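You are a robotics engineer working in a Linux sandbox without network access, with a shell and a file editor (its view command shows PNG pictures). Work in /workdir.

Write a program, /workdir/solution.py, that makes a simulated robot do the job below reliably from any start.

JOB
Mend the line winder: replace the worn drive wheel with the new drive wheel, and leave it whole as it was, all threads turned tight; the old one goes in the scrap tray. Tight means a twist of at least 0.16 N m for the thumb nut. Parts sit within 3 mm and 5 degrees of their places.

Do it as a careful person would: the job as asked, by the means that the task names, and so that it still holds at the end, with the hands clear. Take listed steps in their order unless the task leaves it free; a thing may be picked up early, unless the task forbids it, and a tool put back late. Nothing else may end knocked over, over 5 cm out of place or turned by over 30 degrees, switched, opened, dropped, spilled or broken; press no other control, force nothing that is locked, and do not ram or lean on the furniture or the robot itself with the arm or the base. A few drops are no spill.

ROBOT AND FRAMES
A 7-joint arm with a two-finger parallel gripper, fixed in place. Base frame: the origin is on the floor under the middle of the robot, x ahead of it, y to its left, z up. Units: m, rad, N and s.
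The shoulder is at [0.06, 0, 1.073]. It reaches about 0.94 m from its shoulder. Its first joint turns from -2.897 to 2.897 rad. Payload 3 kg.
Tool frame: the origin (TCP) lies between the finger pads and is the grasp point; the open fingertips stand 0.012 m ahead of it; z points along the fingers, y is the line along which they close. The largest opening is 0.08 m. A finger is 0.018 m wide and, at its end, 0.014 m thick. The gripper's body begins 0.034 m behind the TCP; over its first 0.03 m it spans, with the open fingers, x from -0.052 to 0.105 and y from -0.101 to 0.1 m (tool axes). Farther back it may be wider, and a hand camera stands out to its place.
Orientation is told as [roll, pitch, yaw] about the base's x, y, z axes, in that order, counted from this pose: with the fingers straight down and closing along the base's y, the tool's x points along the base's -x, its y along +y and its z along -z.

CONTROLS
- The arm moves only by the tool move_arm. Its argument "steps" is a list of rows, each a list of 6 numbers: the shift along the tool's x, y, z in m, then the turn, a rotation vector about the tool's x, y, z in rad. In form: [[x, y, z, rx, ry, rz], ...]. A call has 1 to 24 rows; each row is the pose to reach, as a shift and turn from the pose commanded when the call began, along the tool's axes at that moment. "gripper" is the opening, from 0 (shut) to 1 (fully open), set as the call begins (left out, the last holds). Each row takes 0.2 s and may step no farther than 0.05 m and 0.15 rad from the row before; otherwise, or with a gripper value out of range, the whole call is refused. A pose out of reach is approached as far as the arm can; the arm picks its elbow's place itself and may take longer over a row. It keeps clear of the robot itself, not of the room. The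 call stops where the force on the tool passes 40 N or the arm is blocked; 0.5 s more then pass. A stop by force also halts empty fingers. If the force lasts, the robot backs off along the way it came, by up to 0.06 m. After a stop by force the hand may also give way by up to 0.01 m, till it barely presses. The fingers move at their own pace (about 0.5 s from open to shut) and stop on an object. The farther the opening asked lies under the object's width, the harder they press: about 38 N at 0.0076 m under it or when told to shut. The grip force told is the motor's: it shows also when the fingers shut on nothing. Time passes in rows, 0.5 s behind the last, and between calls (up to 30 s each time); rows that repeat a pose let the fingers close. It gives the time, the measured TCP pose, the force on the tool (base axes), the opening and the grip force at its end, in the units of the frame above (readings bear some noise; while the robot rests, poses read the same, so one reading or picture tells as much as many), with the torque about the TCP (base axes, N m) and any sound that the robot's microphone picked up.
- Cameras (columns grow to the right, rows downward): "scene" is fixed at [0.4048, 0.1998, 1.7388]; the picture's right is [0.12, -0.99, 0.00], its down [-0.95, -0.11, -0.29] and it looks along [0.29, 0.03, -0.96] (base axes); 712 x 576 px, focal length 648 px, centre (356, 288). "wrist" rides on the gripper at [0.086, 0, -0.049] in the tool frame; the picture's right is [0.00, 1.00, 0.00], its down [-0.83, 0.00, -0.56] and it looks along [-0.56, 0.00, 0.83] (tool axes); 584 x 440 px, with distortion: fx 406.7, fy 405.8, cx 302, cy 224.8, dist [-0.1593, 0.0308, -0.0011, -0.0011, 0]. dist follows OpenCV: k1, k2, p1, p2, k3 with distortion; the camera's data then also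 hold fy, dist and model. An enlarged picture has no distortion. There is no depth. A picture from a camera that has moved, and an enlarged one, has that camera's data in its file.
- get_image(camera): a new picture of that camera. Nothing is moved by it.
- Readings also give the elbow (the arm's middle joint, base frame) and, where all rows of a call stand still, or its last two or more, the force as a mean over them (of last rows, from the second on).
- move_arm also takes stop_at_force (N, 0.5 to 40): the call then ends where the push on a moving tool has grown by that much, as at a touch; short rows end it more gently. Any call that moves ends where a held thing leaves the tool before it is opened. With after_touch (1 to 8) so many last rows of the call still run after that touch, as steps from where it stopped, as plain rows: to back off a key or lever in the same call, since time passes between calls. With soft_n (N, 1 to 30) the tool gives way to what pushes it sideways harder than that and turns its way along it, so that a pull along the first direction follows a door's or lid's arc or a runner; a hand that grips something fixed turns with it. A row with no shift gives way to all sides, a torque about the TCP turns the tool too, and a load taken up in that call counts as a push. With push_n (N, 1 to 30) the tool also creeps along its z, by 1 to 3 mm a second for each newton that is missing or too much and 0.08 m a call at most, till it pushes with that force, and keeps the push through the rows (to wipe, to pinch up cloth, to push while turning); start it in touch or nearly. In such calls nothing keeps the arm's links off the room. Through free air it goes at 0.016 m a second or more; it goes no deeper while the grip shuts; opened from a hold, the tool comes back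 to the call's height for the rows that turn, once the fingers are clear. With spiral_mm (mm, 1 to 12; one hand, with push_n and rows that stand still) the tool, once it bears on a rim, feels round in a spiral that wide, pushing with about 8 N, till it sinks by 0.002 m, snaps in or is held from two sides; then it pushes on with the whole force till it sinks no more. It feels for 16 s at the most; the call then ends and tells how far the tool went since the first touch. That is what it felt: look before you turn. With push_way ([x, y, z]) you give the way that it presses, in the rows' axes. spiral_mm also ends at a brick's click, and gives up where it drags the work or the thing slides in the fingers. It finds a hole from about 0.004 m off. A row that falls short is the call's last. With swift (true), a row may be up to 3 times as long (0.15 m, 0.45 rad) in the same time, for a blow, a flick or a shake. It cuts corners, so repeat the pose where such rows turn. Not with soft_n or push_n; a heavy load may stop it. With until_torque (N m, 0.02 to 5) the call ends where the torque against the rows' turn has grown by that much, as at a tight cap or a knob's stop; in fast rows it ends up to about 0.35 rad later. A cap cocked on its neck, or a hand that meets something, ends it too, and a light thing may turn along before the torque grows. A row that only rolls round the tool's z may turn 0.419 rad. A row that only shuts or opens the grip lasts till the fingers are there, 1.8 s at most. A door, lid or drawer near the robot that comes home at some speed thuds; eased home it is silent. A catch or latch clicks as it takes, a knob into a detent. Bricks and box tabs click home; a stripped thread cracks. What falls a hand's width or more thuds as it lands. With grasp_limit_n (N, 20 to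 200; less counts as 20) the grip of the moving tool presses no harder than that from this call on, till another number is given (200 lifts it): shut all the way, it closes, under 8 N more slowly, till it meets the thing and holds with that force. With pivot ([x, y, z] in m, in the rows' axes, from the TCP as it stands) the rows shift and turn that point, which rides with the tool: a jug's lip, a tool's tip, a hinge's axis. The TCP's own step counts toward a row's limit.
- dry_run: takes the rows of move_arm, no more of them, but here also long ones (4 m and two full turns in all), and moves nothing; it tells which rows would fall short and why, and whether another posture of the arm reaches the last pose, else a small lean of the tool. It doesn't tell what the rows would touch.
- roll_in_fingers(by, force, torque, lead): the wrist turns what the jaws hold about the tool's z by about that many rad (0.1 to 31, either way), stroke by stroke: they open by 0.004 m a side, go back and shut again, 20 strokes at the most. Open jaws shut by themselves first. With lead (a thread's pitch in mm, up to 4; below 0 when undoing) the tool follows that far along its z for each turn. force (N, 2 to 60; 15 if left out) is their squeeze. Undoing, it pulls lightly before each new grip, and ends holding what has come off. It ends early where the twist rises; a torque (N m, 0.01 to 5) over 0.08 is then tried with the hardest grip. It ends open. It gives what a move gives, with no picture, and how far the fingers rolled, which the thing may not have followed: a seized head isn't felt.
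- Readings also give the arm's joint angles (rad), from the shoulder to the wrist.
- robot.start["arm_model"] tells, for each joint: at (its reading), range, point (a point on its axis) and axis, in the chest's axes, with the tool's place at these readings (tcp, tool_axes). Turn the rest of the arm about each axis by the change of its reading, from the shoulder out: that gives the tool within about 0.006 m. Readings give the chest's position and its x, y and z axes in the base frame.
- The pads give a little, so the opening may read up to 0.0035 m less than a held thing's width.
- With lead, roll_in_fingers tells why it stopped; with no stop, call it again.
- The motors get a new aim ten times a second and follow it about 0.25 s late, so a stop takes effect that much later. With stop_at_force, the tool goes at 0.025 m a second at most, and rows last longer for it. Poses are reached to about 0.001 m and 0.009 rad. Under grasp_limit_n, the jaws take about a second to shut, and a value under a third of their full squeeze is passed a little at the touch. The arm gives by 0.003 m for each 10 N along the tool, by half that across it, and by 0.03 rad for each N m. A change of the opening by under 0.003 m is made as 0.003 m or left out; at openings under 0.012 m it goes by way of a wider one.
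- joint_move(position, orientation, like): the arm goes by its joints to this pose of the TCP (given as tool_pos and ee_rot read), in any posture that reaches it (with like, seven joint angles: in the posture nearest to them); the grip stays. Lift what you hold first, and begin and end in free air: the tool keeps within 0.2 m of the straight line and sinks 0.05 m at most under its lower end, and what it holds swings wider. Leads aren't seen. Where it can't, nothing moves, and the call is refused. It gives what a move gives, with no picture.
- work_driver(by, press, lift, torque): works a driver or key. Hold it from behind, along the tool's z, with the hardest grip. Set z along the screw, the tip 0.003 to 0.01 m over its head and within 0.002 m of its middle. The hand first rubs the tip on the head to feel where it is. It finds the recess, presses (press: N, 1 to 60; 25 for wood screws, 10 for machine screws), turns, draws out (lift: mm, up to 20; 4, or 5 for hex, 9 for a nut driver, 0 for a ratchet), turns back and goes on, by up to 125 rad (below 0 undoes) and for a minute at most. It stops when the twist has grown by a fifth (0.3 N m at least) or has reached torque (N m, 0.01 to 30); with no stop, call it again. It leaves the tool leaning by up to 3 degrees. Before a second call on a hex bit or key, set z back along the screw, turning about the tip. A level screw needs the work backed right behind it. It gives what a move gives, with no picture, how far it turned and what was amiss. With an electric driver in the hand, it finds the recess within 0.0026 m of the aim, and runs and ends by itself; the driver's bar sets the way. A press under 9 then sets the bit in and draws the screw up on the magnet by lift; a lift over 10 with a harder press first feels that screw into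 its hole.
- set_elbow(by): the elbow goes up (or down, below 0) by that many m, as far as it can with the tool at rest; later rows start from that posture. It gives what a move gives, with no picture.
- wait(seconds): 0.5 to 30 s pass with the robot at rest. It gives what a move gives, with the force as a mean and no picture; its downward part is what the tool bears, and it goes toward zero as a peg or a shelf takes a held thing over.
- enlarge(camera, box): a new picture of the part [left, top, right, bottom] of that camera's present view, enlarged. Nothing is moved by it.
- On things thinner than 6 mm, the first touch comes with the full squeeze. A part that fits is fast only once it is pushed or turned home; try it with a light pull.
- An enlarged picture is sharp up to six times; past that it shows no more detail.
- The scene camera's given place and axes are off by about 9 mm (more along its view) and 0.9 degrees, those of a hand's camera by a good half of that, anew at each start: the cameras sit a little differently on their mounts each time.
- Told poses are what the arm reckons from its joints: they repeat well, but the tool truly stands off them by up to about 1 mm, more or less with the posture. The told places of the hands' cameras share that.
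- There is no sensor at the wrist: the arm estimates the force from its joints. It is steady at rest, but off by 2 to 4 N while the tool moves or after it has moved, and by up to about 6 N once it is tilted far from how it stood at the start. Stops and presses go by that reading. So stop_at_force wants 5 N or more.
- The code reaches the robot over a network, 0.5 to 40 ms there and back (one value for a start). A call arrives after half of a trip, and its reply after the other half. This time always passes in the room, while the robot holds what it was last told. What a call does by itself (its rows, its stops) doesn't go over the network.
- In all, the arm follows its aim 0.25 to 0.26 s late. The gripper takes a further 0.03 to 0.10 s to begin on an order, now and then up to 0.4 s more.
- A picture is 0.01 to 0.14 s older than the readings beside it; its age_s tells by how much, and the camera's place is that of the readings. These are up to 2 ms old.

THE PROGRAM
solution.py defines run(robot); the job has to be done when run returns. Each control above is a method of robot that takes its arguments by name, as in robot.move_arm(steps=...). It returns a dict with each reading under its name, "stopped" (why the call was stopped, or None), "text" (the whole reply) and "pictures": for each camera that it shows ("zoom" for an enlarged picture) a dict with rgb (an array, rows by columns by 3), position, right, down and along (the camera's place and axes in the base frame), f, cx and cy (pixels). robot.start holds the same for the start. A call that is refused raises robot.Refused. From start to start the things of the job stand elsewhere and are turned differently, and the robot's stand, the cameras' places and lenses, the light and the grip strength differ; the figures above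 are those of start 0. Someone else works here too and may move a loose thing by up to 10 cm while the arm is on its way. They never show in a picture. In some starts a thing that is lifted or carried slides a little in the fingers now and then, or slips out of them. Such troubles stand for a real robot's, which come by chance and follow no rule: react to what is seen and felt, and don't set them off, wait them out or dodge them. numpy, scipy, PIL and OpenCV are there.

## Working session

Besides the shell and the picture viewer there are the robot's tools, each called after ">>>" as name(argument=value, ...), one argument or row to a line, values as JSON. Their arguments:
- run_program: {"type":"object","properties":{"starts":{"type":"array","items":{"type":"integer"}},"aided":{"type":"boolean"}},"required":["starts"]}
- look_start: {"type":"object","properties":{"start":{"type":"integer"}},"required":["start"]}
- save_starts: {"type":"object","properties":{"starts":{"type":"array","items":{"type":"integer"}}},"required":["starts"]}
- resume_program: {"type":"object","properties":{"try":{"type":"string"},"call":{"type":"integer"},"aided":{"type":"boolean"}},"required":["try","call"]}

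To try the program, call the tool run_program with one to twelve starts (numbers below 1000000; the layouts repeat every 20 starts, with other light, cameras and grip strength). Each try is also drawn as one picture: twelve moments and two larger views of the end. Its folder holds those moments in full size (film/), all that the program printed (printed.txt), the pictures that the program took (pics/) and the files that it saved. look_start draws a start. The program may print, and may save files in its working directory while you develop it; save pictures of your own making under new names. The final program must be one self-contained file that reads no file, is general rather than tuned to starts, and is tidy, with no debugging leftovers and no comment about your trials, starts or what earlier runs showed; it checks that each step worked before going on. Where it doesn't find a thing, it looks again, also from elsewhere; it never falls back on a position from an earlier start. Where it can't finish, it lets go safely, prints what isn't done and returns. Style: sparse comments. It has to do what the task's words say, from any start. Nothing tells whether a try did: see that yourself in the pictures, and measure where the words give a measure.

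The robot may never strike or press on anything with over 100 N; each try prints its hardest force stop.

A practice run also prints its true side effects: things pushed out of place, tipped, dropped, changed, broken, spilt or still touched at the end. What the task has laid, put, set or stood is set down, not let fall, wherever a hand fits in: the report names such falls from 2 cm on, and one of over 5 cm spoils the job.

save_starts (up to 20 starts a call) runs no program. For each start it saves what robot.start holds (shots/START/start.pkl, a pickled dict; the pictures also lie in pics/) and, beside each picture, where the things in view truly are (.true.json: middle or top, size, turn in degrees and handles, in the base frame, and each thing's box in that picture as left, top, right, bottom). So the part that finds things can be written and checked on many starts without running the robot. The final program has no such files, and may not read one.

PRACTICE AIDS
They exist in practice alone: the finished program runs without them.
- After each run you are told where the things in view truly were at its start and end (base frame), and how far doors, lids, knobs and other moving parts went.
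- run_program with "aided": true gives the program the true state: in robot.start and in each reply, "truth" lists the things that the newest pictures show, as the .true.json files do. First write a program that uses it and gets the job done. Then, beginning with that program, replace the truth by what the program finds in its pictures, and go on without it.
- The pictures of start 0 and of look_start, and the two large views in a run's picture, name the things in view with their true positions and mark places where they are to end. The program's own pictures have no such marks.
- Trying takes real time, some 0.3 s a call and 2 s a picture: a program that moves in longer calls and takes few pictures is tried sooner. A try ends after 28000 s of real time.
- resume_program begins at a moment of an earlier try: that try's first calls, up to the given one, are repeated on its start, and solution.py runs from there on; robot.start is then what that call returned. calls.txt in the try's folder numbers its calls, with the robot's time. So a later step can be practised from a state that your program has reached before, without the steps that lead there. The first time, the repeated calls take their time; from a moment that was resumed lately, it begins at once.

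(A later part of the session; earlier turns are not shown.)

View /workdir/pics/a.png

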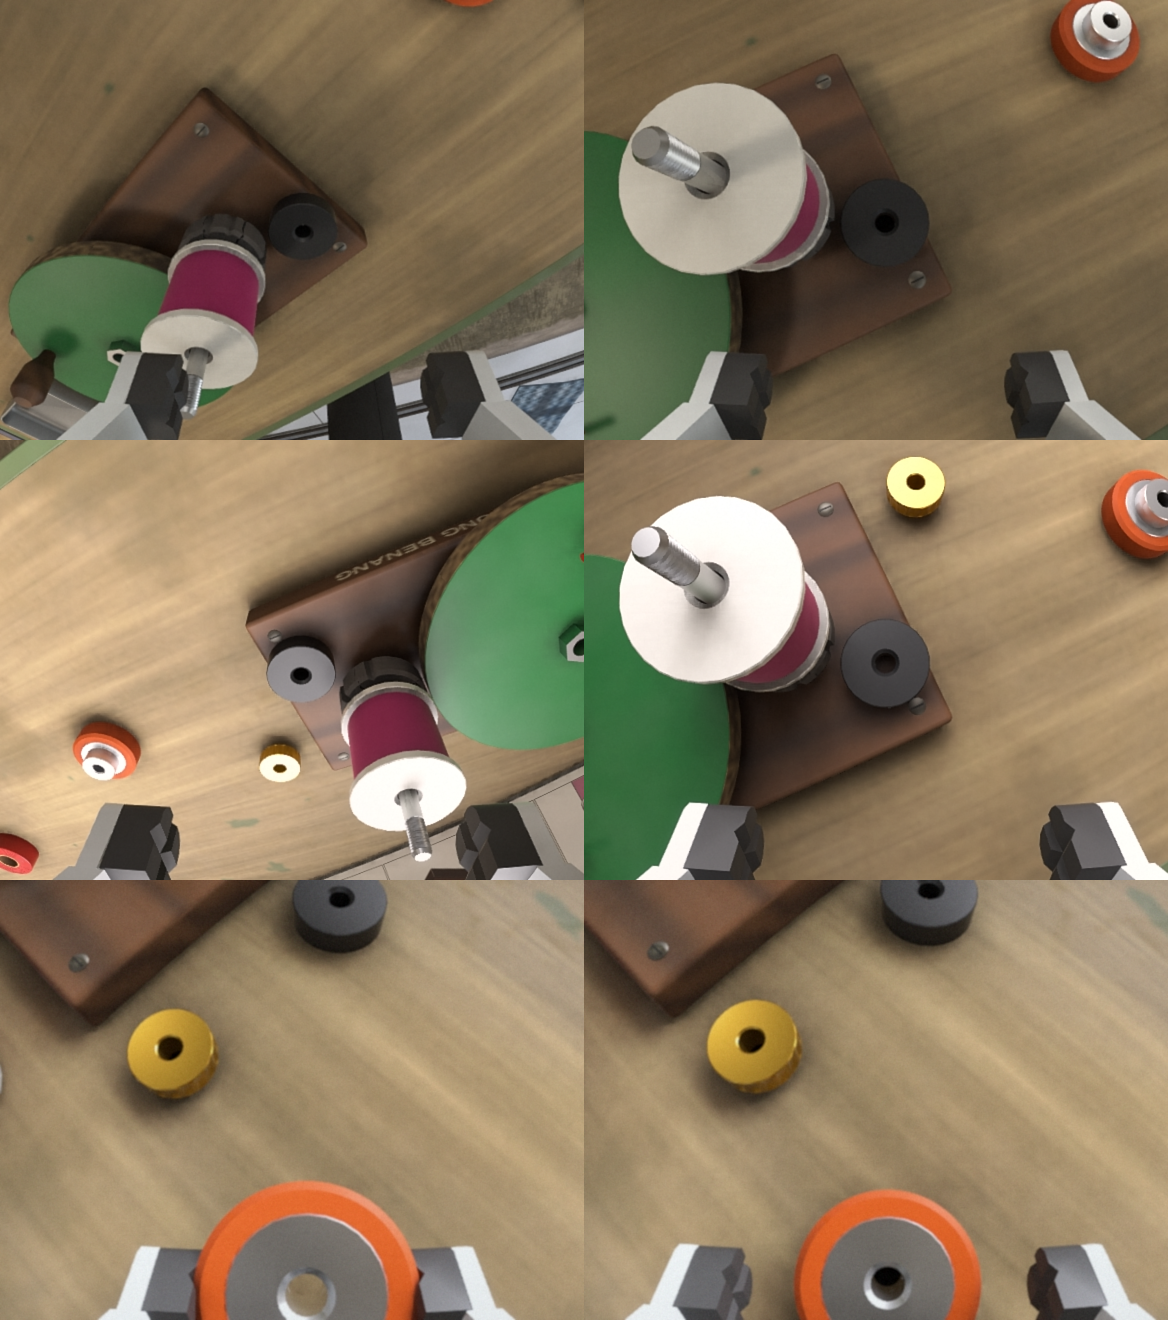

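```bash
cd /workdir; wc -l src/*.py dev/*.py; cat src/a_geom.py src/b_shapes.py src/c_vision.py
```

```text
    93 src/a_geom.py
   125 src/b_shapes.py
   277 src/c_vision.py
   157 src/d_arm.py
   129 src/e_bench.py
   487 src/f_job.py
    30 dev/base.py
    24 dev/data.py
    22 dev/drop.py
    23 dev/e1.py
    27 dev/e2.py
    51 dev/e3.py
    44 dev/e4.py
    42 dev/e5.py
    55 dev/e6.py
     3 dev/ed.py
     8 dev/last.py
    28 dev/lib.py
    43 dev/meas.py
    62 dev/meas2.py
    10 dev/mont.py
    24 dev/s1.py
    27 dev/s2.py
    13 dev/sh.py
    14 dev/t1.py
    10 dev/t10.py
    26 dev/t11.py
    17 dev/t12.py
    19 dev/t13.py
    17 dev/t14.py
    20 dev/t2.py
    34 dev/t3.py
    16 dev/t4.py
    14 dev/t5.py
    27 dev/t6.py
    14 dev/t7.py
    18 dev/t8.py
    33 dev/t9.py
    63 dev/trace.py
    56 dev/vis.py
  2202 total
"""Mend the line winder: swap its drive wheel, rebuild the stack and tighten the thumb nut."""
import itertools
import warnings
from contextlib import suppress
from dataclasses import dataclass, field

import cv2
import numpy as np
from scipy import ndimage
from scipy.spatial.transform import Rotation

X, Y, Z = np.eye(3)
DOWN = np.diag([-1.0, 1.0, -1.0])
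SHOULDER = np.array([0.06, 0.0, 1.073])
YAW_MIDDLE, YAW_SWING = .785, 2.72      # the wrist's range, counted from the arm's bearing
rad = np.radians
warnings.filterwarnings('ignore', 'Gimbal lock')


class Trouble(Exception):
    """The job cannot go on."""


class Mishap(Trouble):
    """A step did not go as planned and may be tried anew."""


class Obstructed(Mishap):
    """The hand does not get where it should."""


# ---------------------------------------------------------------- geometry

def norm(v):
    return np.sqrt((v * v).sum(-1))


def unit(v):
    return v / (norm(v)[..., None] + 1e-12)


def flat(v):
    return v * np.array([1.0, 1.0, 0.0])


def heading(a):
    return np.stack([np.cos(a), np.sin(a), np.zeros_like(a)], -1)


def bearing(v):
    return np.arctan2(v[..., 1], v[..., 0])


def around(n):
    return np.arange(n) * 2 * np.pi / n


def span(half, step):
    return np.arange(-round(half / step), round(half / step) + 1) * step


def grid(*axes):
    return np.stack(np.meshgrid(*axes, indexing='ij'), -1).reshape(-1, len(axes)).astype(float)


def turn(w):
    return cv2.Rodrigues(np.asarray(w, float))[0]


def tilt_of(axis):
    return np.arccos(np.clip(axis[..., 2], -1, 1))


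def frame_on(axis):
    side = np.array([-axis[1], axis[0], 0.0])
    return turn((unit(side) if norm(side) > 1e-9 else X) * tilt_of(axis))


def attitude(angles):
    """The tool's axes for [yaw, pitch, roll]."""
    return Rotation.from_euler('ZYX', angles).as_matrix() @ DOWN


def pose_of(p, R):
    """[x, y, z, yaw, pitch, roll], with the yaw on the branch that the wrist can turn to."""
    angles = Rotation.from_matrix(R @ DOWN).as_euler('ZYX')
    lowest = bearing(p - SHOULDER) + YAW_MIDDLE - np.pi
    angles[..., 0] = (angles[..., 0] - lowest) % (2 * np.pi) + lowest
    return np.concatenate([p, angles], -1)


def shifted(pose, by):
    return pose + np.r_[by, 0, 0, 0]


# ---------------------------------------------------------------- the machine

@dataclass(eq=False)
class Shape:
    """A body of revolution; heights count from its underside."""
    name: str
    solids: list                                # (radius, from, to)
    rings: list = field(default_factory=list)   # (radius, height) of its edges
    paint: str = ''
    skin: list = field(default_factory=list)    # (radius, height) where the paint shows
    seat: float = 0.0                           # underside above the bench when assembled
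    hold: tuple = ()                            # height of the TCP and width, in the working grip
    waist: tuple = ()                           # middle and width of the part to grip when it has toppled
    lean: float = 0.0                           # pitch of the tool in the working grip
    two_way: bool = False                       # both ends are alike

    @property
    def height(self):
        return max(s[2] for s in self.solids)

    @property
    def radius(self):
        return max(s[0] for s in self.solids)

    def tilt(self, axis):
        return tilt_of(abs(axis) if self.two_way else axis)


@dataclass
class Body:
    """A shape with the place of its middle and the direction of its axis."""
    shape: Shape
    pos: np.ndarray
    axis: np.ndarray = field(default_factory=Z.copy)

    @property
    def foot(self):
        return self.pos - self.axis * self.shape.height / 2

    @property
    def lowest(self):
        side = np.sin(tilt_of(self.axis))
        return self.foot[2] + min(z * self.axis[2] - r * side for r, *ends in self.shape.solids for z in ends)

    @property
    def upright(self):
        return self.shape.tilt(self.axis) < rad(10)

    @property
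    def hull(self):
        return self.to_world(np.concatenate([circle(r, z, 16)[0] for r, *ends in self.shape.solids for z in ends]))

    def to_world(self, points):
        return self.foot + points @ frame_on(self.axis).T

    def to_own(self, points):
        return (points - self.foot) @ frame_on(self.axis)

    def moved(self, p, R=np.eye(3)):
        return Body(self.shape, p + R @ self.pos, R @ self.axis)

    def seen_from(self, p, R):
        return Body(self.shape, R.T @ (self.pos - p), R.T @ self.axis)

    def set_on(self, z):
        return self.moved(Z * (z - self.lowest))

    def gap(self, points):
        own = self.to_own(points)
        out = norm(own[..., :2])
        return np.min([outside(np.stack([out - r, abs(own[..., 2] - (a + b) / 2) - (b - a) / 2], -1))
                       for r, a, b in self.shape.solids], 0)


@dataclass
class Box:
    pos: np.ndarray
    R: np.ndarray
    size: np.ndarray

    def gap(self, points):
        return outside(abs((points - self.pos) @ self.R) - self.size / 2)


def outside(excess):
    return norm(np.maximum(excess, 0)) + np.minimum(excess.max(-1), 0)


def circle(r, z, n):
    return r * heading(around(n)) + z * Z, heading(around(n) + np.pi / 2)


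def standing(shape, base):
    """The shape as it sits in the assembled winder, over the given point of the bench."""
    return Body(shape, base + Z * (shape.seat + shape.height / 2))


# The spindle stands far above spool and wheel: the tool leans, so that it passes between palm and camera.
LEAN = rad(43)
NUT = Shape('thumb nut', [(.009, 0, .004), (.015, .004, .014)],
            [(.015, .0043), (.0149, .0137), (.0045, .0137), (.009, .0002), (.0045, .0003)],
            'gold', [(.01, .014), (.015, .009), (.012, .004)], .118, (.014, .029), (.009, .029))
DISC = Shape('clamp disc', [(.0189, 0, .012)], [(.0189, .0003), (.0189, .0117), (.0058, 0), (.0058, .012)],
             'black', [(.012, 0), (.012, .012), (.0188, .006)], .106, (.0135, .0365), (.006, .0365), two_way=True)
SPOOL = Shape('wound spool', [(.025, 0, .004), (.022, .004, .046), (.025, .046, .05)],
              [(.025, .0004), (.025, .0035), (.025, .0465), (.025, .0496), (.022, .004), (.022, .046),
               (.0061, 0), (.0061, .05)],
              'magenta', [(.0221, .012), (.0221, .025), (.0221, .038)], .056, (.032, .0435), (.025, .0435),
              LEAN, two_way=True)
NEW, WORN = (Shape(name, [(.024, 0, .016), (.012, .016, .026)],
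                   [(.024, .002), (.024, .014), (.0168, .0002), (.0168, .0158), (.012, .0255), (.0044, 0), (.0044, .025)],
                   paint, [(.02, 0), (.02, .016), (.0241, .008)], .030, (.031, .023), (.008, .047), LEAN)
             for name, paint in (('new drive wheel', 'orange'), ('worn drive wheel', 'dull')))
STACK = (WORN, SPOOL, DISC, NUT)
CRANK = Shape('crank disc', [(.08, 0, .016)], [(.08, .016)], 'green', [(.07, .016), (.03, .016)], .029)
SPINDLE = Shape('spindle', [(.012, 0, .030), (.004, .030, .134)])
KNOB = Shape('crank knob', [(.014, 0, .05)], seat=.045)
FITTINGS = Shape('hook and nut on the crank', [(.06, 0, .012)], seat=.045)
CRANK_GAP, KNOB_ARM = .105, .06
THREAD_START, THREAD_PITCH, TIGHT = .1255, .00125, .16
BOARD_SIZE, BOARD_MIDDLE = np.array([.26, .13, .018]), .075
TRAY_WIDTH, TRAY_HEIGHT, TRAY_FLOOR = .11, .025, .004
CARD_WIDTH, CARD_HEIGHT, CARD_LEAN = .42, .33, rad(36)


# ---------------------------------------------------------------- pictures

WOOD = np.array([.17, -.31])        # log red/green and log blue/green of the bench


def sample(image, uv):
    uv = np.asarray(uv, np.float32)
    return cv2.remap(image, uv[..., 0], uv[..., 1], cv2.INTER_LINEAR, borderMode=cv2.BORDER_REPLICATE)


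def axes_of(picture):
    u, _, vt = np.linalg.svd(np.array([picture['right'], picture['down'], picture['along']], float).T)
    return u @ vt


class View:
    """A picture with its camera's geometry; a wrist picture also knows the tool's pose."""

    def __init__(self, picture, tool=None, mount=None, opening=0.0, tint=(0.0, 0.0)):
        self.rgb = np.asarray(picture['rgb'])
        self.size = np.array(self.rgb.shape[1::-1])
        self.f = np.array([picture['f'], picture.get('fy', picture['f'])])
        self.centre = np.array([picture['cx'], picture['cy']]) - 0.5
        self.dist = np.array(picture.get('dist', np.zeros(5)), float)
        self.eye, self.R = np.array(picture['position'], float), axes_of(picture)
        self.smooth = cv2.GaussianBlur(self.rgb.astype(np.float32), (0, 0), 0.7)
        self.clear = np.ones(self.rgb.shape[:2], np.uint8)
        self.tool, self.tint, self.cache = tool, tint, {}
        if tool is not None:
            self.mount_on(mount)
            self.mask_fingers(opening)

    def mount_on(self, mount):
        p, R = self.tool
        self.eye, self.R = p + R @ mount[0], R @ mount[1]

    def mask_fingers(self, opening):
        p, R = self.tool
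        for side in (-1, 1):
            for ys, zs in (((0, .016), (-.008, .0125)), ((.009, .022), (-.016, -.004))):
                corners = grid((-.0105, .0105), side * (opening / 2 + np.array(ys)), zs)
                hull = cv2.convexHull(self.project(p + corners @ R.T).round().astype(np.int32))
                cv2.fillConvexPoly(self.clear, hull, 0)
        self.clear = cv2.erode(self.clear, np.ones((5, 5), np.uint8))

    def project(self, points):
        q = (points - self.eye) @ self.R
        depth = np.maximum(q[..., 2], 1e-3)
        x, y = q[..., 0] / depth, q[..., 1] / depth
        r2 = np.minimum(x * x + y * y, 1.5)
        k1, k2, p1, p2, k3 = self.dist
        gain = 1 + r2 * (k1 + r2 * (k2 + r2 * k3))
        bent = [x * gain + 2 * p1 * x * y + p2 * (r2 + 2 * x * x), y * gain + p1 * (r2 + 2 * y * y) + 2 * p2 * x * y]
        return np.clip(np.stack(bent, -1) * self.f + self.centre, -1e4, 1e4)

    def onto_plane(self, uv, z):
        K = np.array([[self.f[0], 0, self.centre[0]], [0, self.f[1], self.centre[1]], [0, 0, 1]])
        xy = cv2.undistortPoints(np.asarray(uv, float).reshape(-1, 1, 2), K, self.dist).reshape(-1, 2)
        rays = np.c_[xy, np.ones(len(xy))] @ self.R.T
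        return self.eye + rays * ((z - self.eye[2]) / np.minimum(rays[:, 2], -1e-3))[:, None]

    def read(self, image, uv):
        px = np.clip(np.rint(uv).astype(int), 0, self.size - 1)
        return image[px[..., 1], px[..., 0]]

    def shows(self, uv):
        return ((uv > 3) & (uv < self.size - 4)).all(-1) & (self.read(self.clear, uv) > 0)

    def chroma(self):
        r, g, b = np.moveaxis(self.smooth + 8, 2, 0)
        return np.log(r / g) - self.tint[0], np.log(b / g) - self.tint[1]

    def balance(self, bench_points):
        """Takes out the camera's colour cast, judging by the wood of the bench."""
        uv = self.project(bench_points)
        self.tint = self.tint + np.median([self.read(c, uv[self.shows(uv)]) for c in self.chroma()], 1) - WOOD
        self.cache.clear()
        return self.tint

    def colour(self, name):
        if name not in self.cache:
            red, blue = self.chroma()
            light = self.smooth.max(2) + 8
            wood = (abs(red - WOOD[0]) < .12) & (abs(blue - WOOD[1]) < .15) & (red + blue < -.03)
            level = np.percentile(light[wood], 60) if wood.mean() > .02 else 150
            self.cache.update(
                wood=wood, grey=(abs(red - .03) < .12) & (abs(blue) < .17),
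                green=(red < -.08) & (blue < -.12), magenta=(red > .45) & (blue > .1),
                orange=(red > .5) & (blue < -.3),
                gold=(abs(red - .22) < .3) & ((blue < -.55) | (light > 250) & (blue < -.1)),
                black=(abs(red - .03) < .13) & (blue > -.17) & (light < .55 * level),
                dull=(abs(red - .05) < .15) & (blue > -.24) & (light < .8 * level))
        return self.cache[name] & (self.clear > 0)

    def blobs(self, name, size, count):
        """The pixels around which this colour is densest."""
        density, found = cv2.GaussianBlur(self.colour(name).astype(np.float32), (0, 0), size / 2), []
        while len(found) < count and density.max() > .1:
            found.append(cv2.minMaxLoc(density)[3])
            cv2.circle(density, found[-1], int(1.5 * size), 0, -1)
        return np.array(found, float).reshape(-1, 2)

    def ridges(self):
        """Edge strength for eight directions of the normal, spread over a few pixels."""
        if 'ridges' not in self.cache:
            gx, gy = (cv2.Sobel(self.smooth, cv2.CV_32F, *d) / 8 for d in ((1, 0), (0, 1)))
            scale = .1 * (self.smooth.mean(2) + 30)
            maps = [norm(gx * np.cos(a) + gy * np.sin(a)) / scale for a in np.arange(8) * np.pi / 8]
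            maps = [np.clip(maps[k] - 1.5 * maps[(k + 4) % 8] - .15, 0, 1).astype(np.float32) for k in range(8)]
            spread = np.ones((5, 5), np.uint8)
            self.cache['ridges'] = np.stack([cv2.GaussianBlur(cv2.dilate(m, spread), (0, 0), 1.5) for m in maps])
        return self.cache['ridges']

    def hidden(self, points, bodies):
        hit = ~self.shows(self.project(points))
        for body in bodies:
            start = body.to_own(points)
            way = body.to_own(self.eye) - start
            rise = np.where(abs(way[:, 2]) < 1e-9, 1e-9, way[:, 2])
            nearest = -(start[:, :2] * way[:, :2]).sum(1) / ((way[:, :2] ** 2).sum(1) + 1e-12)
            for r, z0, z1 in body.shape.solids:
                a, b = (z0 + 4e-4 - start[:, 2]) / rise, (z1 - 4e-4 - start[:, 2]) / rise
                first, last = np.maximum(np.minimum(a, b), 0), np.minimum(np.maximum(a, b), 1)
                t = np.clip(nearest, first, last)
                hit |= (first < last) & (norm(start[:, :2] + t[:, None] * way[:, :2]) < r - 4e-4)
        return hit

    def outline(self, body, others=()):
        """The visible edge points of a body in its own frame, and their normals in the picture."""
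        lines = [circle(r, z, int(np.clip(r * 2500, 24, 120))) for r, z in body.shape.rings]
        eye = body.to_own(self.eye)
        for r, z0, z1 in body.shape.solids:
            if z1 - z0 > .008 and norm(eye[:2]) > 2 * r:
                heights = np.arange(z0 + .002, z1 - .001, .002)
                for side in (-1, 1):
                    at = r * heading(bearing(eye) + side * np.arccos(r / norm(eye[:2])))
                    lines.append((at + heights[:, None] * Z, np.tile(Z, (len(heights), 1))))
        points, along = (np.concatenate(a) for a in zip(*lines))
        keep = ~self.hidden(body.to_world(points), [body, *others])
        points, along = points[keep], along[keep]
        t = unit(self.project(body.to_world(points + 1e-4 * along)) - self.project(body.to_world(points)))
        return points, np.stack([-t[:, 1], t[:, 0]], 1)

    def painted(self, body, others=()):
        points = body.to_world(np.concatenate([circle(r, z, 20)[0] for r, z in body.shape.skin]))
        return self.project(points[~self.hidden(points, [body, *others])])

    def seek(self, uv, normals, reach):
        """The offset of the best edge along each normal, and how far it can be trusted."""
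        if not len(uv):
            return np.zeros(0), np.zeros(0)
        steps = np.arange(-reach - 1, reach + 1.01, .5)
        across = uv[:, None] + steps[None, :, None] * normals[:, None]
        along = np.stack([normals[:, 1], -normals[:, 0]], 1)[:, None]
        profile = sum(sample(self.smooth, across + k * along) for k in (-1.5, 0, 1.5)) / 3
        g, steps = norm(profile[:, 2:] - profile[:, :-2]), steps[2:-2]
        peaks = (g[:, 1:-1] >= g[:, 2:]) & (g[:, 1:-1] > g[:, :-2])
        merit = peaks * np.sqrt(g[:, 1:-1]) * np.exp(-.5 * (steps / reach) ** 2)
        k, i = merit.argmax(1), np.arange(len(uv))
        a, b, c = g[i, k], g[i, k + 1], g[i, k + 2]
        offset = steps[k] + .25 * np.clip((c - a) / (2 * b - a - c + 1e-9), -1, 1)
        contrast = b / (profile.mean((1, 2)) + 30)
        return offset, np.clip((contrast - .02) / .06, 0, 1) * peaks.any(1)


# ---------------------------------------------------------------- fitting shapes to pictures

def agreement(views, body, others=()):
    """How well a body matches the pictures' edges and colours, from 0 to 1."""
    edges, paint = [], []
    for view in views:
        points, normals = view.outline(body, others)
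        offset, trust = view.seek(view.project(body.to_world(points)), normals, 2.5)
        edges.append(trust * np.exp(-(offset / 1.3) ** 2))
        paint.append(view.read(view.colour(body.shape.paint), view.painted(body, others)))
    edges, paint = np.concatenate(edges), np.concatenate(paint)
    return edges.sum() / max(len(edges), 40) * min(1.0, .3 + (paint.sum() + 4) / (len(paint) + 5))


def best_shift(views, body, shifts, others=()):
    """Among the shifts of a body, the one that roughly suits the pictures best: (merit, body)."""
    edges, paint, n_edges, n_paint = 0, 0, 0, 0
    for view in views:
        points, normals = (a[::2] for a in view.outline(body, others))
        slide = (view.project(body.pos + shifts) - view.project(body.pos))[:, None]
        px = np.clip(np.rint(view.project(body.to_world(points)) + slide).astype(int), 0, view.size - 1)
        bins = np.rint(bearing(normals) * 8 / np.pi).astype(int) % 8
        spots = view.painted(body, others)
        edges = edges + view.ridges()[bins, px[..., 1], px[..., 0]].sum(1)
        paint = paint + view.read(view.colour(body.shape.paint), spots + slide).sum(1)
        n_edges, n_paint = n_edges + len(bins), n_paint + len(spots)
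    merit = edges / max(n_edges, 20) + .5 * paint / max(n_paint, 8)
    return merit.max(), body.moved(shifts[merit.argmax()])


def edge_marks(view, body, others, reach):
    """Points of a body, the pixels where the nearest edges put them, and the weighted directions that count."""
    points, normals = view.outline(body, others)
    uv = view.project(body.to_world(points))
    offset, trust = view.seek(uv, normals, reach)
    return points, uv + offset[:, None] * normals, normals * trust[:, None] * 4 / reach


def place_marks(view, body, others, reach):
    """The same for the body's middle, sought within a reach in metres."""
    steps = span(reach, reach / 12)
    uv = view.project(best_shift([view], body, grid(steps, steps, [0]) @ view.R.T, others)[1].pos)
    return body.to_own(body.pos)[None], uv, np.eye(2) * view.shows(view.project(body.pos)) * .002 / reach


def adjust(views, build, first, sigma, reaches, others=(), marker=edge_marks):
    """Tunes x, held near its first value by sigma, till the bodies build(x) suit the pictures."""
    scale = np.diag(np.asarray(sigma, float))[:, np.nonzero(sigma)[0]]
    u, steps = np.zeros(scale.shape[1]), np.eye(scale.shape[1])
    for reach in reaches:
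        bodies = build(first + scale @ u)
        marks = [(view, k, *marker(view, body, [*others, *(b for b in bodies if b is not body)], reach))
                 for view in views for k, body in enumerate(bodies)]

        def misfit(u):
            now = build(first + scale @ u)
            return np.concatenate([((v.project(now[k].to_world(p)) - uv) * n).sum(1) for v, k, p, uv, n in marks])

        gaps, change = misfit(u), np.zeros_like(u)
        slopes = np.array([misfit(u + .01 * step) - gaps for step in steps]) / .01
        for _ in range(8):
            weighted = slopes / (1 + (gaps + change @ slopes) ** 2)
            change = -np.linalg.solve(weighted @ slopes.T + steps, weighted @ gaps + u)
        u = u + change
    return first + scale @ u


def polish(views, body, sigma, others=(), axes=np.eye(3)):
    """Refines a body; sigma bounds three shifts and three turns along the given axes: (agreement, body)."""
    def build(x):
        return [Body(body.shape, body.pos + axes @ x[:3], turn(axes @ x[3:]) @ body.axis)]

    fitted, = build(adjust(views, build, np.zeros(6), sigma, (6, 4, 3, 2), others))
    return agreement(views, fitted, others), fitted


def match(views, guesses, shifts, sigma, others=(), axes=np.eye(3), tries=3):
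    """The guess that, shifted and refined, agrees best with the pictures: (agreement, body)."""
    rough = sorted((best_shift(views, guess, shifts, others) for guess in guesses), key=lambda m: -m[0])
    return max((polish(views, body, sigma, others, axes) for _, body in rough[:tries]), key=lambda m: m[0])


def share(views, points, colour, bodies=()):
    """For each point, the share of the pictures showing it that show this colour there; nan if none shows it."""
    row, hits, seen = points.reshape(-1, 3), 0, 0
    for view in views:
        shown = ~view.hidden(row, bodies)
        hits, seen = hits + (shown & view.read(view.colour(colour), view.project(row))), seen + shown
    return (hits / np.where(seen > 0, seen, np.nan)).reshape(points.shape[:-1])


def find_crank(view):
    """The point of the bench under the green disc, from the disc's outline and size; or None."""
    mask = cv2.morphologyEx(view.colour('green').astype(np.uint8), cv2.MORPH_OPEN, np.ones((5, 5), np.uint8))
    contours, _ = cv2.findContours(mask, cv2.RETR_EXTERNAL, cv2.CHAIN_APPROX_NONE)
    chance, found = np.random.default_rng(0), []
    for contour in sorted(contours, key=cv2.contourArea)[-4:]:
        rim = view.onto_plane(contour, view.eye[2] - 1)
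        triples = rim[chance.integers(len(rim), size=(300, 3)), :2]
        system = np.concatenate([2 * triples, np.ones((300, 3, 1))], -1)
        middles = (np.linalg.pinv(system) @ (triples ** 2).sum(-1, keepdims=True))[:, :2, 0]
        radii = norm(triples[:, 0] - middles) + 1e-6
        on_rim = abs(norm(rim[:, :2] - middles[:, None]) - radii[:, None]) < 1.5 / view.f[0]
        k = on_rim.sum(1).argmax()
        top = view.eye + np.r_[middles[k] - view.eye[:2], -1] * CRANK.radius / radii[k]
        if .5 < top[2] < 1.1:
            guess = standing(CRANK, top - Z * (CRANK.seat + CRANK.height))
            found.append(polish([view], guess, [.02, .02, .02, 0, 0, 0]))
    score, crank = max(found, key=lambda m: m[0], default=(0, None))
    return crank.foot - Z * CRANK.seat if score > .3 else None
```

```bash
cd /workdir; cat src/d_arm.py src/e_bench.py
```

```text
# ---------------------------------------------------------------- the arm

def wrist_of(poses):
    """The middle of the wrist joint, and by how much the arm falls short of it."""
    z = attitude(poses[..., 3:])[..., 2]
    flange = poses[..., :3] - .207 * z
    home = SHOULDER - flange
    wrist = flange + .088 * unit(home - (home * z).sum(-1, keepdims=True) * z)
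    return wrist, norm(wrist - SHOULDER) - .711


def within_reach(poses):
    poses = np.array(poses)
    for _ in range(3):
        poses[..., :3] -= unit(flat(poses[..., :3] - SHOULDER)) * np.maximum(wrist_of(poses)[1], 0)[..., None]
    return poses


def off_middle(poses):
    return abs(poses[..., 3] - bearing(poses[..., :3] - SHOULDER) - YAW_MIDDLE)


def path_through(poses, pace):
    legs = []
    for a, b in zip(poses, poses[1:]):
        n = int(max(norm(b[:3] - a[:3]) / pace, abs(b[3:] - a[3:]).sum() / .11)) + 1
        legs.append(a + (b - a) * np.arange(1, n + 1)[:, None] / n)
    return within_reach(np.concatenate(legs))


def hand_balls(opening):
    """The hand as balls in the tool's frame: middles and radii."""
    finger = np.r_[grid((-.009, 0, .009), (0, .014), (.012, .002)), grid((-.0105, .0105), (.002, .026), (-.01, -.022))]
    finger = finger + Y * opening / 2
    camera = np.array([.091, 0, -.068])
    corners = np.r_[finger, finger * [1, -1, 1],
                    camera + grid(*[(-.021, 0, .021)] * 3) @ [[-.56, 0, .83], [0, 1, 0], [-.83, 0, -.56]],
                    grid((-.019, .019), span(.102, .017), [-.034]), grid((-.03, .03), (-.1, .1), (-.06, -.1)),
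                    grid((-.056, -.04), (-.017, 0, .017), (-.043, -.063, -.082))]
    groups = [(corners, 0), (camera[None], .021), (np.linspace([.03, 0, -.1], [.08, 0, -.075], 5), .012),
              (grid([0], span(.085, .0085), [-.053]), .019), (grid([0], span(.075, .015), [-.076]), .031),
              (grid([-.04], [0], (-.058, -.068)), .016), (grid([0], (-.07, -.045), [-.128]), .034),
              (grid([0], (.063, .078, .093), [-.112]), .013), (grid([0], [0], (-.13, -.17, -.21, -.26)), .055)]
    return np.concatenate([g for g, _ in groups]), np.concatenate([np.full(len(g), r) for g, r in groups])


class Arm:
    def __init__(self, robot):
        self.robot, self.held, self.grip, self.tint = robot, None, 0.0, np.zeros(2)
        self.note(robot.start)
        camera = robot.start['pictures']['wrist']
        self.mount = self.R.T @ (camera['position'] - self.p), self.R.T @ axes_of(camera)

    def note(self, reply):
        self.p, self.R = np.array(reply['tool_pos']), attitude(reply['ee_rot'][::-1])
        self.pose, self.width, self.reply = pose_of(self.p, self.R), reply['grip_width'], reply
        return reply['stopped'] or ''

    def call(self, control, **arguments):
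        """Runs a control and tells why it stopped."""
        try:
            return self.note(control(**arguments))
        except self.robot.Refused as reason:
            raise Mishap(f'a move was refused ({reason})') from None

    @property
    def load(self):
        return self.held.moved(self.p, self.R)

    @property
    def tips(self):
        """The corners of the fingertips and the hull of the load, in the tool's frame."""
        corners = grid((-.009, .009), np.array([-1, 1]) * (self.width / 2 + .025), [.012])
        return np.r_[corners, self.held.hull] if self.held else corners

    @property
    def bottom(self):
        return self.p[2] + (self.tips @ self.R[2]).min()

    def rows(self, path):
        """The rows for a path; their turns may grow beyond half a circle."""
        q = Rotation.from_matrix(self.R.T @ attitude(path[:, 3:])).as_quat()
        q *= np.cumprod(np.sign((q * np.r_[[[0, 0, 0, 1]], q[:-1]]).sum(1)))[:, None]
        turns = unit(q[:, :3]) * 2 * np.arctan2(norm(q[:, :3]), q[:, 3])[:, None]
        return np.c_[(path[:, :3] - self.p) @ self.R, turns].tolist()

    def move(self, rows, **options):
        """Runs one call and tells whether it ended at a touch that was asked for."""
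        stopped = self.call(self.robot.move_arm, steps=rows, **options)
        if self.held and ('left the tool' in stopped or self.width < self.grip - .006):
            name, self.held = self.held.shape.name, None
            raise Mishap(f'the {name} slipped from the fingers')
        if stopped and 'as was asked' not in stopped and 'spiral_mm' not in options:
            raise Obstructed(stopped)
        return bool(stopped)

    def go(self, *poses, pace=.03, **options):
        path = path_through([self.pose, *poses], pace)
        for part in np.array_split(path, (len(path) + 23) // 24):
            if self.move(self.rows(part), **options):
                return True
            if norm(part[-1, :3] - self.p) > .015 or np.trace(self.R.T @ attitude(part[-1, 3:])) < 2.99:
                raise Obstructed('the arm fell short')
        return False

    def settle(self, pose):
        for _ in range(2):
            if norm(pose[:3] - self.p) > .0003:
                self.move(self.rows(np.array([pose, pose])))

    def rise(self, by, **options):
        return self.go(shifted(self.pose, Z * by), **options)

    def feel(self, goal, pace, force=6):
        """Moves till a touch. The force reading is unsteady, so only a touch that repeats counts."""
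        left = np.inf
        while self.go(goal, pace=pace, stop_at_force=force):
            before, left = left, norm(goal[:3] - self.p)
            if left > before - .0015:
                return True
        return False

    def can_reach(self, *poses):
        path = path_through([self.pose, *poses], .05)
        keep = np.unique(np.linspace(0, len(path) - 1, 24).round().astype(int))
        with suppress(self.robot.Refused):
            return 'fall short' not in self.robot.dry_run(steps=self.rows(path[keep]))['text']

    def open(self, width):
        self.held = None
        self.move([[0] * 6] * 2, gripper=float(min(width / .08, 1)))

    def shut(self):
        self.move([[0] * 6] * 3, gripper=0)
        self.grip = self.width

    def screw(self, by, torque):
        """Turns the nut along its thread, downward if by is positive, and tells why that ended."""
        lead = np.copysign(1000 * THREAD_PITCH, by)
        return self.call(self.robot.roll_in_fingers, by=float(by), force=18, torque=torque, lead=float(lead))

    def look(self):
        picture = self.robot.get_image(camera='wrist')['pictures']['wrist']
        return View(picture, (self.p, self.R), self.mount, self.width, self.tint)

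    def glance(self, *poses):
        """A picture from the last pose, or from as far as the arm gets."""
        with suppress(Mishap):
            self.go(*poses)
        return self.look()

    def viewpoint(self, target, distance, yaw, pitch):
        """The pose from which the camera looks at the target."""
        R = attitude([yaw, pitch, 0])
        return within_reach(pose_of(target - R @ (self.mount[0] + distance * self.mount[1][:, 2]), R))


# ---------------------------------------------------------------- the bench

class Bench:
    """What is known of the bench and the things on it."""
    CELL = .005

    def __init__(self, spindle, crank):
        self.spindle, self.level, self.tip = spindle, spindle[2], spindle[2] + SPINDLE.height
        self.along = unit(flat(crank - spindle))
        self.back = np.cross(self.along, Z) * np.sign(np.cross(self.along, Z) @ (spindle - SHOULDER))
        self.board = Box(spindle + self.along * BOARD_MIDDLE + Z * BOARD_SIZE[2] / 2,
                         turn(Z * bearing(self.along)), BOARD_SIZE)
        self.crank = standing(CRANK, crank)
        self.fixtures = [self.crank, standing(SPINDLE, spindle)]
        self.obstacles = [self.board, standing(FITTINGS, crank)]
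        self.parts = {shape: standing(shape, spindle) for shape in STACK}
        self.tray = self.card = None
        steps = span(.55, self.CELL)
        self.cells = spindle + steps[:, None, None] * self.along + steps[None, :, None] * self.back

    def bodies(self, but=None):
        return self.fixtures + [body for shape, body in self.parts.items() if shape is not but]

    def on_spindle(self, body):
        return norm(flat(body.pos - self.spindle)) < .004 and body.upright

    def in_tray(self, point, margin=0.0):
        return abs((point - self.tray.pos) @ self.tray.R)[:2].max() < TRAY_WIDTH / 2 - margin

    def ground(self, point):
        """The height of what a loose thing would rest on there."""
        if norm(flat(point - self.crank.pos)) < CRANK.radius:
            return self.level + CRANK.seat + CRANK.height
        if self.board.gap(flat(point) + Z * self.board.pos[2]) < 0:
            return self.level + BOARD_SIZE[2]
        return self.level + (TRAY_FLOOR if self.tray and self.in_tray(point) else 0)

    def shows_top(self, eye, point):
        """Whether the line of sight to a point ends on the bench rather than on the floor or the card."""
        return point @ self.back > self.front and not (self.card and self.card.gap(np.linspace(eye, point, 40)).min() < 0)

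    def settled(self, body):
        """A part that seems to stand nearly upright on a flat place stands so exactly."""
        ground = self.ground(body.pos)
        if body.upright and abs(body.foot[2] - ground) < .005:
            return Body(body.shape, body.pos).set_on(ground)
        return body

    def gaps(self, points, radii):
        """For each row of balls, the least distance to the bench and to each thing on it."""
        walls = [Box(self.tray.pos + self.tray.R @ heading(a) * (TRAY_WIDTH / 2 - .002),
                     self.tray.R @ turn(Z * a), np.array([.004, TRAY_WIDTH, TRAY_HEIGHT]))
                 for a in around(4) if self.tray]
        gaps = [points[..., 2] - self.level] + [thing.gap(points) for thing in self.bodies() + self.obstacles + walls]
        return np.stack([(gap - radii).min(-1) for gap in gaps], -1)

    def find_knob(self, views):
        def dark(knob):
            middle = knob.to_world(grid(span(.004, .004), span(.004, .004), (.003, .012, .02, .03, .038)))
            return np.nanmean(share(views, middle, 'green') + share(views, middle, 'wood'))

        base = self.crank.foot - Z * CRANK.seat
        self.fixtures.append(min((standing(KNOB, base + KNOB_ARM * heading(a)) for a in around(72)), key=dark))

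    def find_tray(self, views, bodies):
        """Looks for a grey square of the tray's size with something else around it."""
        grey = np.nan_to_num(2 * share(views, self.cells + Z * TRAY_HEIGHT * .8, 'grey', bodies) - 1)
        steps, fits = span(.11, self.CELL), []
        offsets = steps[:, None, None] * self.along + steps[None, :, None] * self.back
        for angle in around(48)[:12]:
            out = abs(offsets @ turn(Z * angle)).max(-1) - TRAY_WIDTH / 2
            inside, border = out < 0, (out > .002) & (out < .022)
            merit = cv2.filter2D(grey, -1, inside / inside.sum() - border / border.sum())
            fits.append((merit.max(), angle, self.cells.reshape(-1, 3)[merit.argmax()]))
        merit, angle, place = max(fits, key=lambda fit: fit[0])
        if merit > 1.1:
            self.tray = Box(place + Z * TRAY_HEIGHT / 2, turn(Z * angle), np.array([TRAY_WIDTH, TRAY_WIDTH, TRAY_HEIGHT]))
        return merit > 1.1

    def find_card(self, views):
        """The instruction card leans back from the front edge of the pale patch behind the winder."""
        pale = (share(views, self.cells, 'grey', self.bodies()) > .3) & ((self.cells - self.spindle) @ self.back > 0)
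        if self.tray:
            pale &= self.tray.gap(self.cells) > .02
        patches, count = ndimage.label(ndimage.binary_opening(pale, np.ones((3, 3))))
        sizes = np.bincount(patches.ravel())[1:]
        if not count or sizes.max() < 80:
            return
        points = self.cells[patches == sizes.argmax() + 1]
        backs = heading(bearing(self.back) + span(.7, .02))
        depths = points @ backs.T
        front = depths < depths.min(0) + .012
        k = front.sum(0).argmax()
        back, side = backs[k], np.cross(backs[k], Z)
        steps = np.median(points[front[:, k]] @ side) + span(CARD_WIDTH, self.CELL)
        line = back * depths[:, k].min() + steps[:, None] * side + Z * self.level
        stretches, _ = ndimage.label(~(share(views, line + back * .01, 'wood', self.bodies()) > .9))
        first, last = line[stretches == stretches[len(line) // 2]][[0, -1]]
        up = back * np.sin(CARD_LEAN) + Z * np.cos(CARD_LEAN)
        self.card = Box((first + last) / 2 + up * CARD_HEIGHT / 2, np.c_[side, up, np.cross(side, up)],
                        np.array([max(norm(last - first), CARD_WIDTH) + .01, CARD_HEIGHT, .02]))
        self.obstacles.append(self.card)

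    def map_room(self, views):
        """For each cell of bare bench, the room around it and its distance from the bench's edge."""
        bare = share(views, self.cells, 'wood', self.bodies()) > .45
        specks, _ = ndimage.label(~bare, np.ones((3, 3)))
        room = ndimage.distance_transform_edt(bare | (np.bincount(specks.ravel()) < 8)[specks]) * self.CELL
        areas, _ = ndimage.label(room > .02)
        top = np.isin(areas, areas[(areas > 0) & (self.board.gap(self.cells) < .04)])
        if not top.any():
            raise Trouble('no free place on the bench')
        outline = cv2.convexHull(cv2.findNonZero(top.astype(np.uint8)))
        whole = cv2.fillConvexPoly(np.zeros(top.shape, np.uint8), outline, 1)
        self.room, self.inland = room * top, ndimage.distance_transform_edt(whole) * self.CELL + .02
        self.front = (self.cells[top] @ self.back).min() - .04

    def spots(self, shape, near):
        """Free places for a part, with their costs: close by, clear of the other parts and of the edge."""
        cells, room, inland = (a[::4, ::4] for a in (self.cells, self.room, self.inland))
        cost = norm(flat(cells - near)) + 1.5 * np.maximum(.11 - inland, 0)
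        for other in self.parts.values():
            apart = norm(flat(cells - other.pos))
            room = np.minimum(room, apart - other.shape.radius - .012)
            cost += 1.5 * np.maximum((.14 if {shape, other.shape} == {SPOOL, NEW} else .07) - apart, 0)
        free = room > shape.radius + .012
        return cells[free], cost[free]
```

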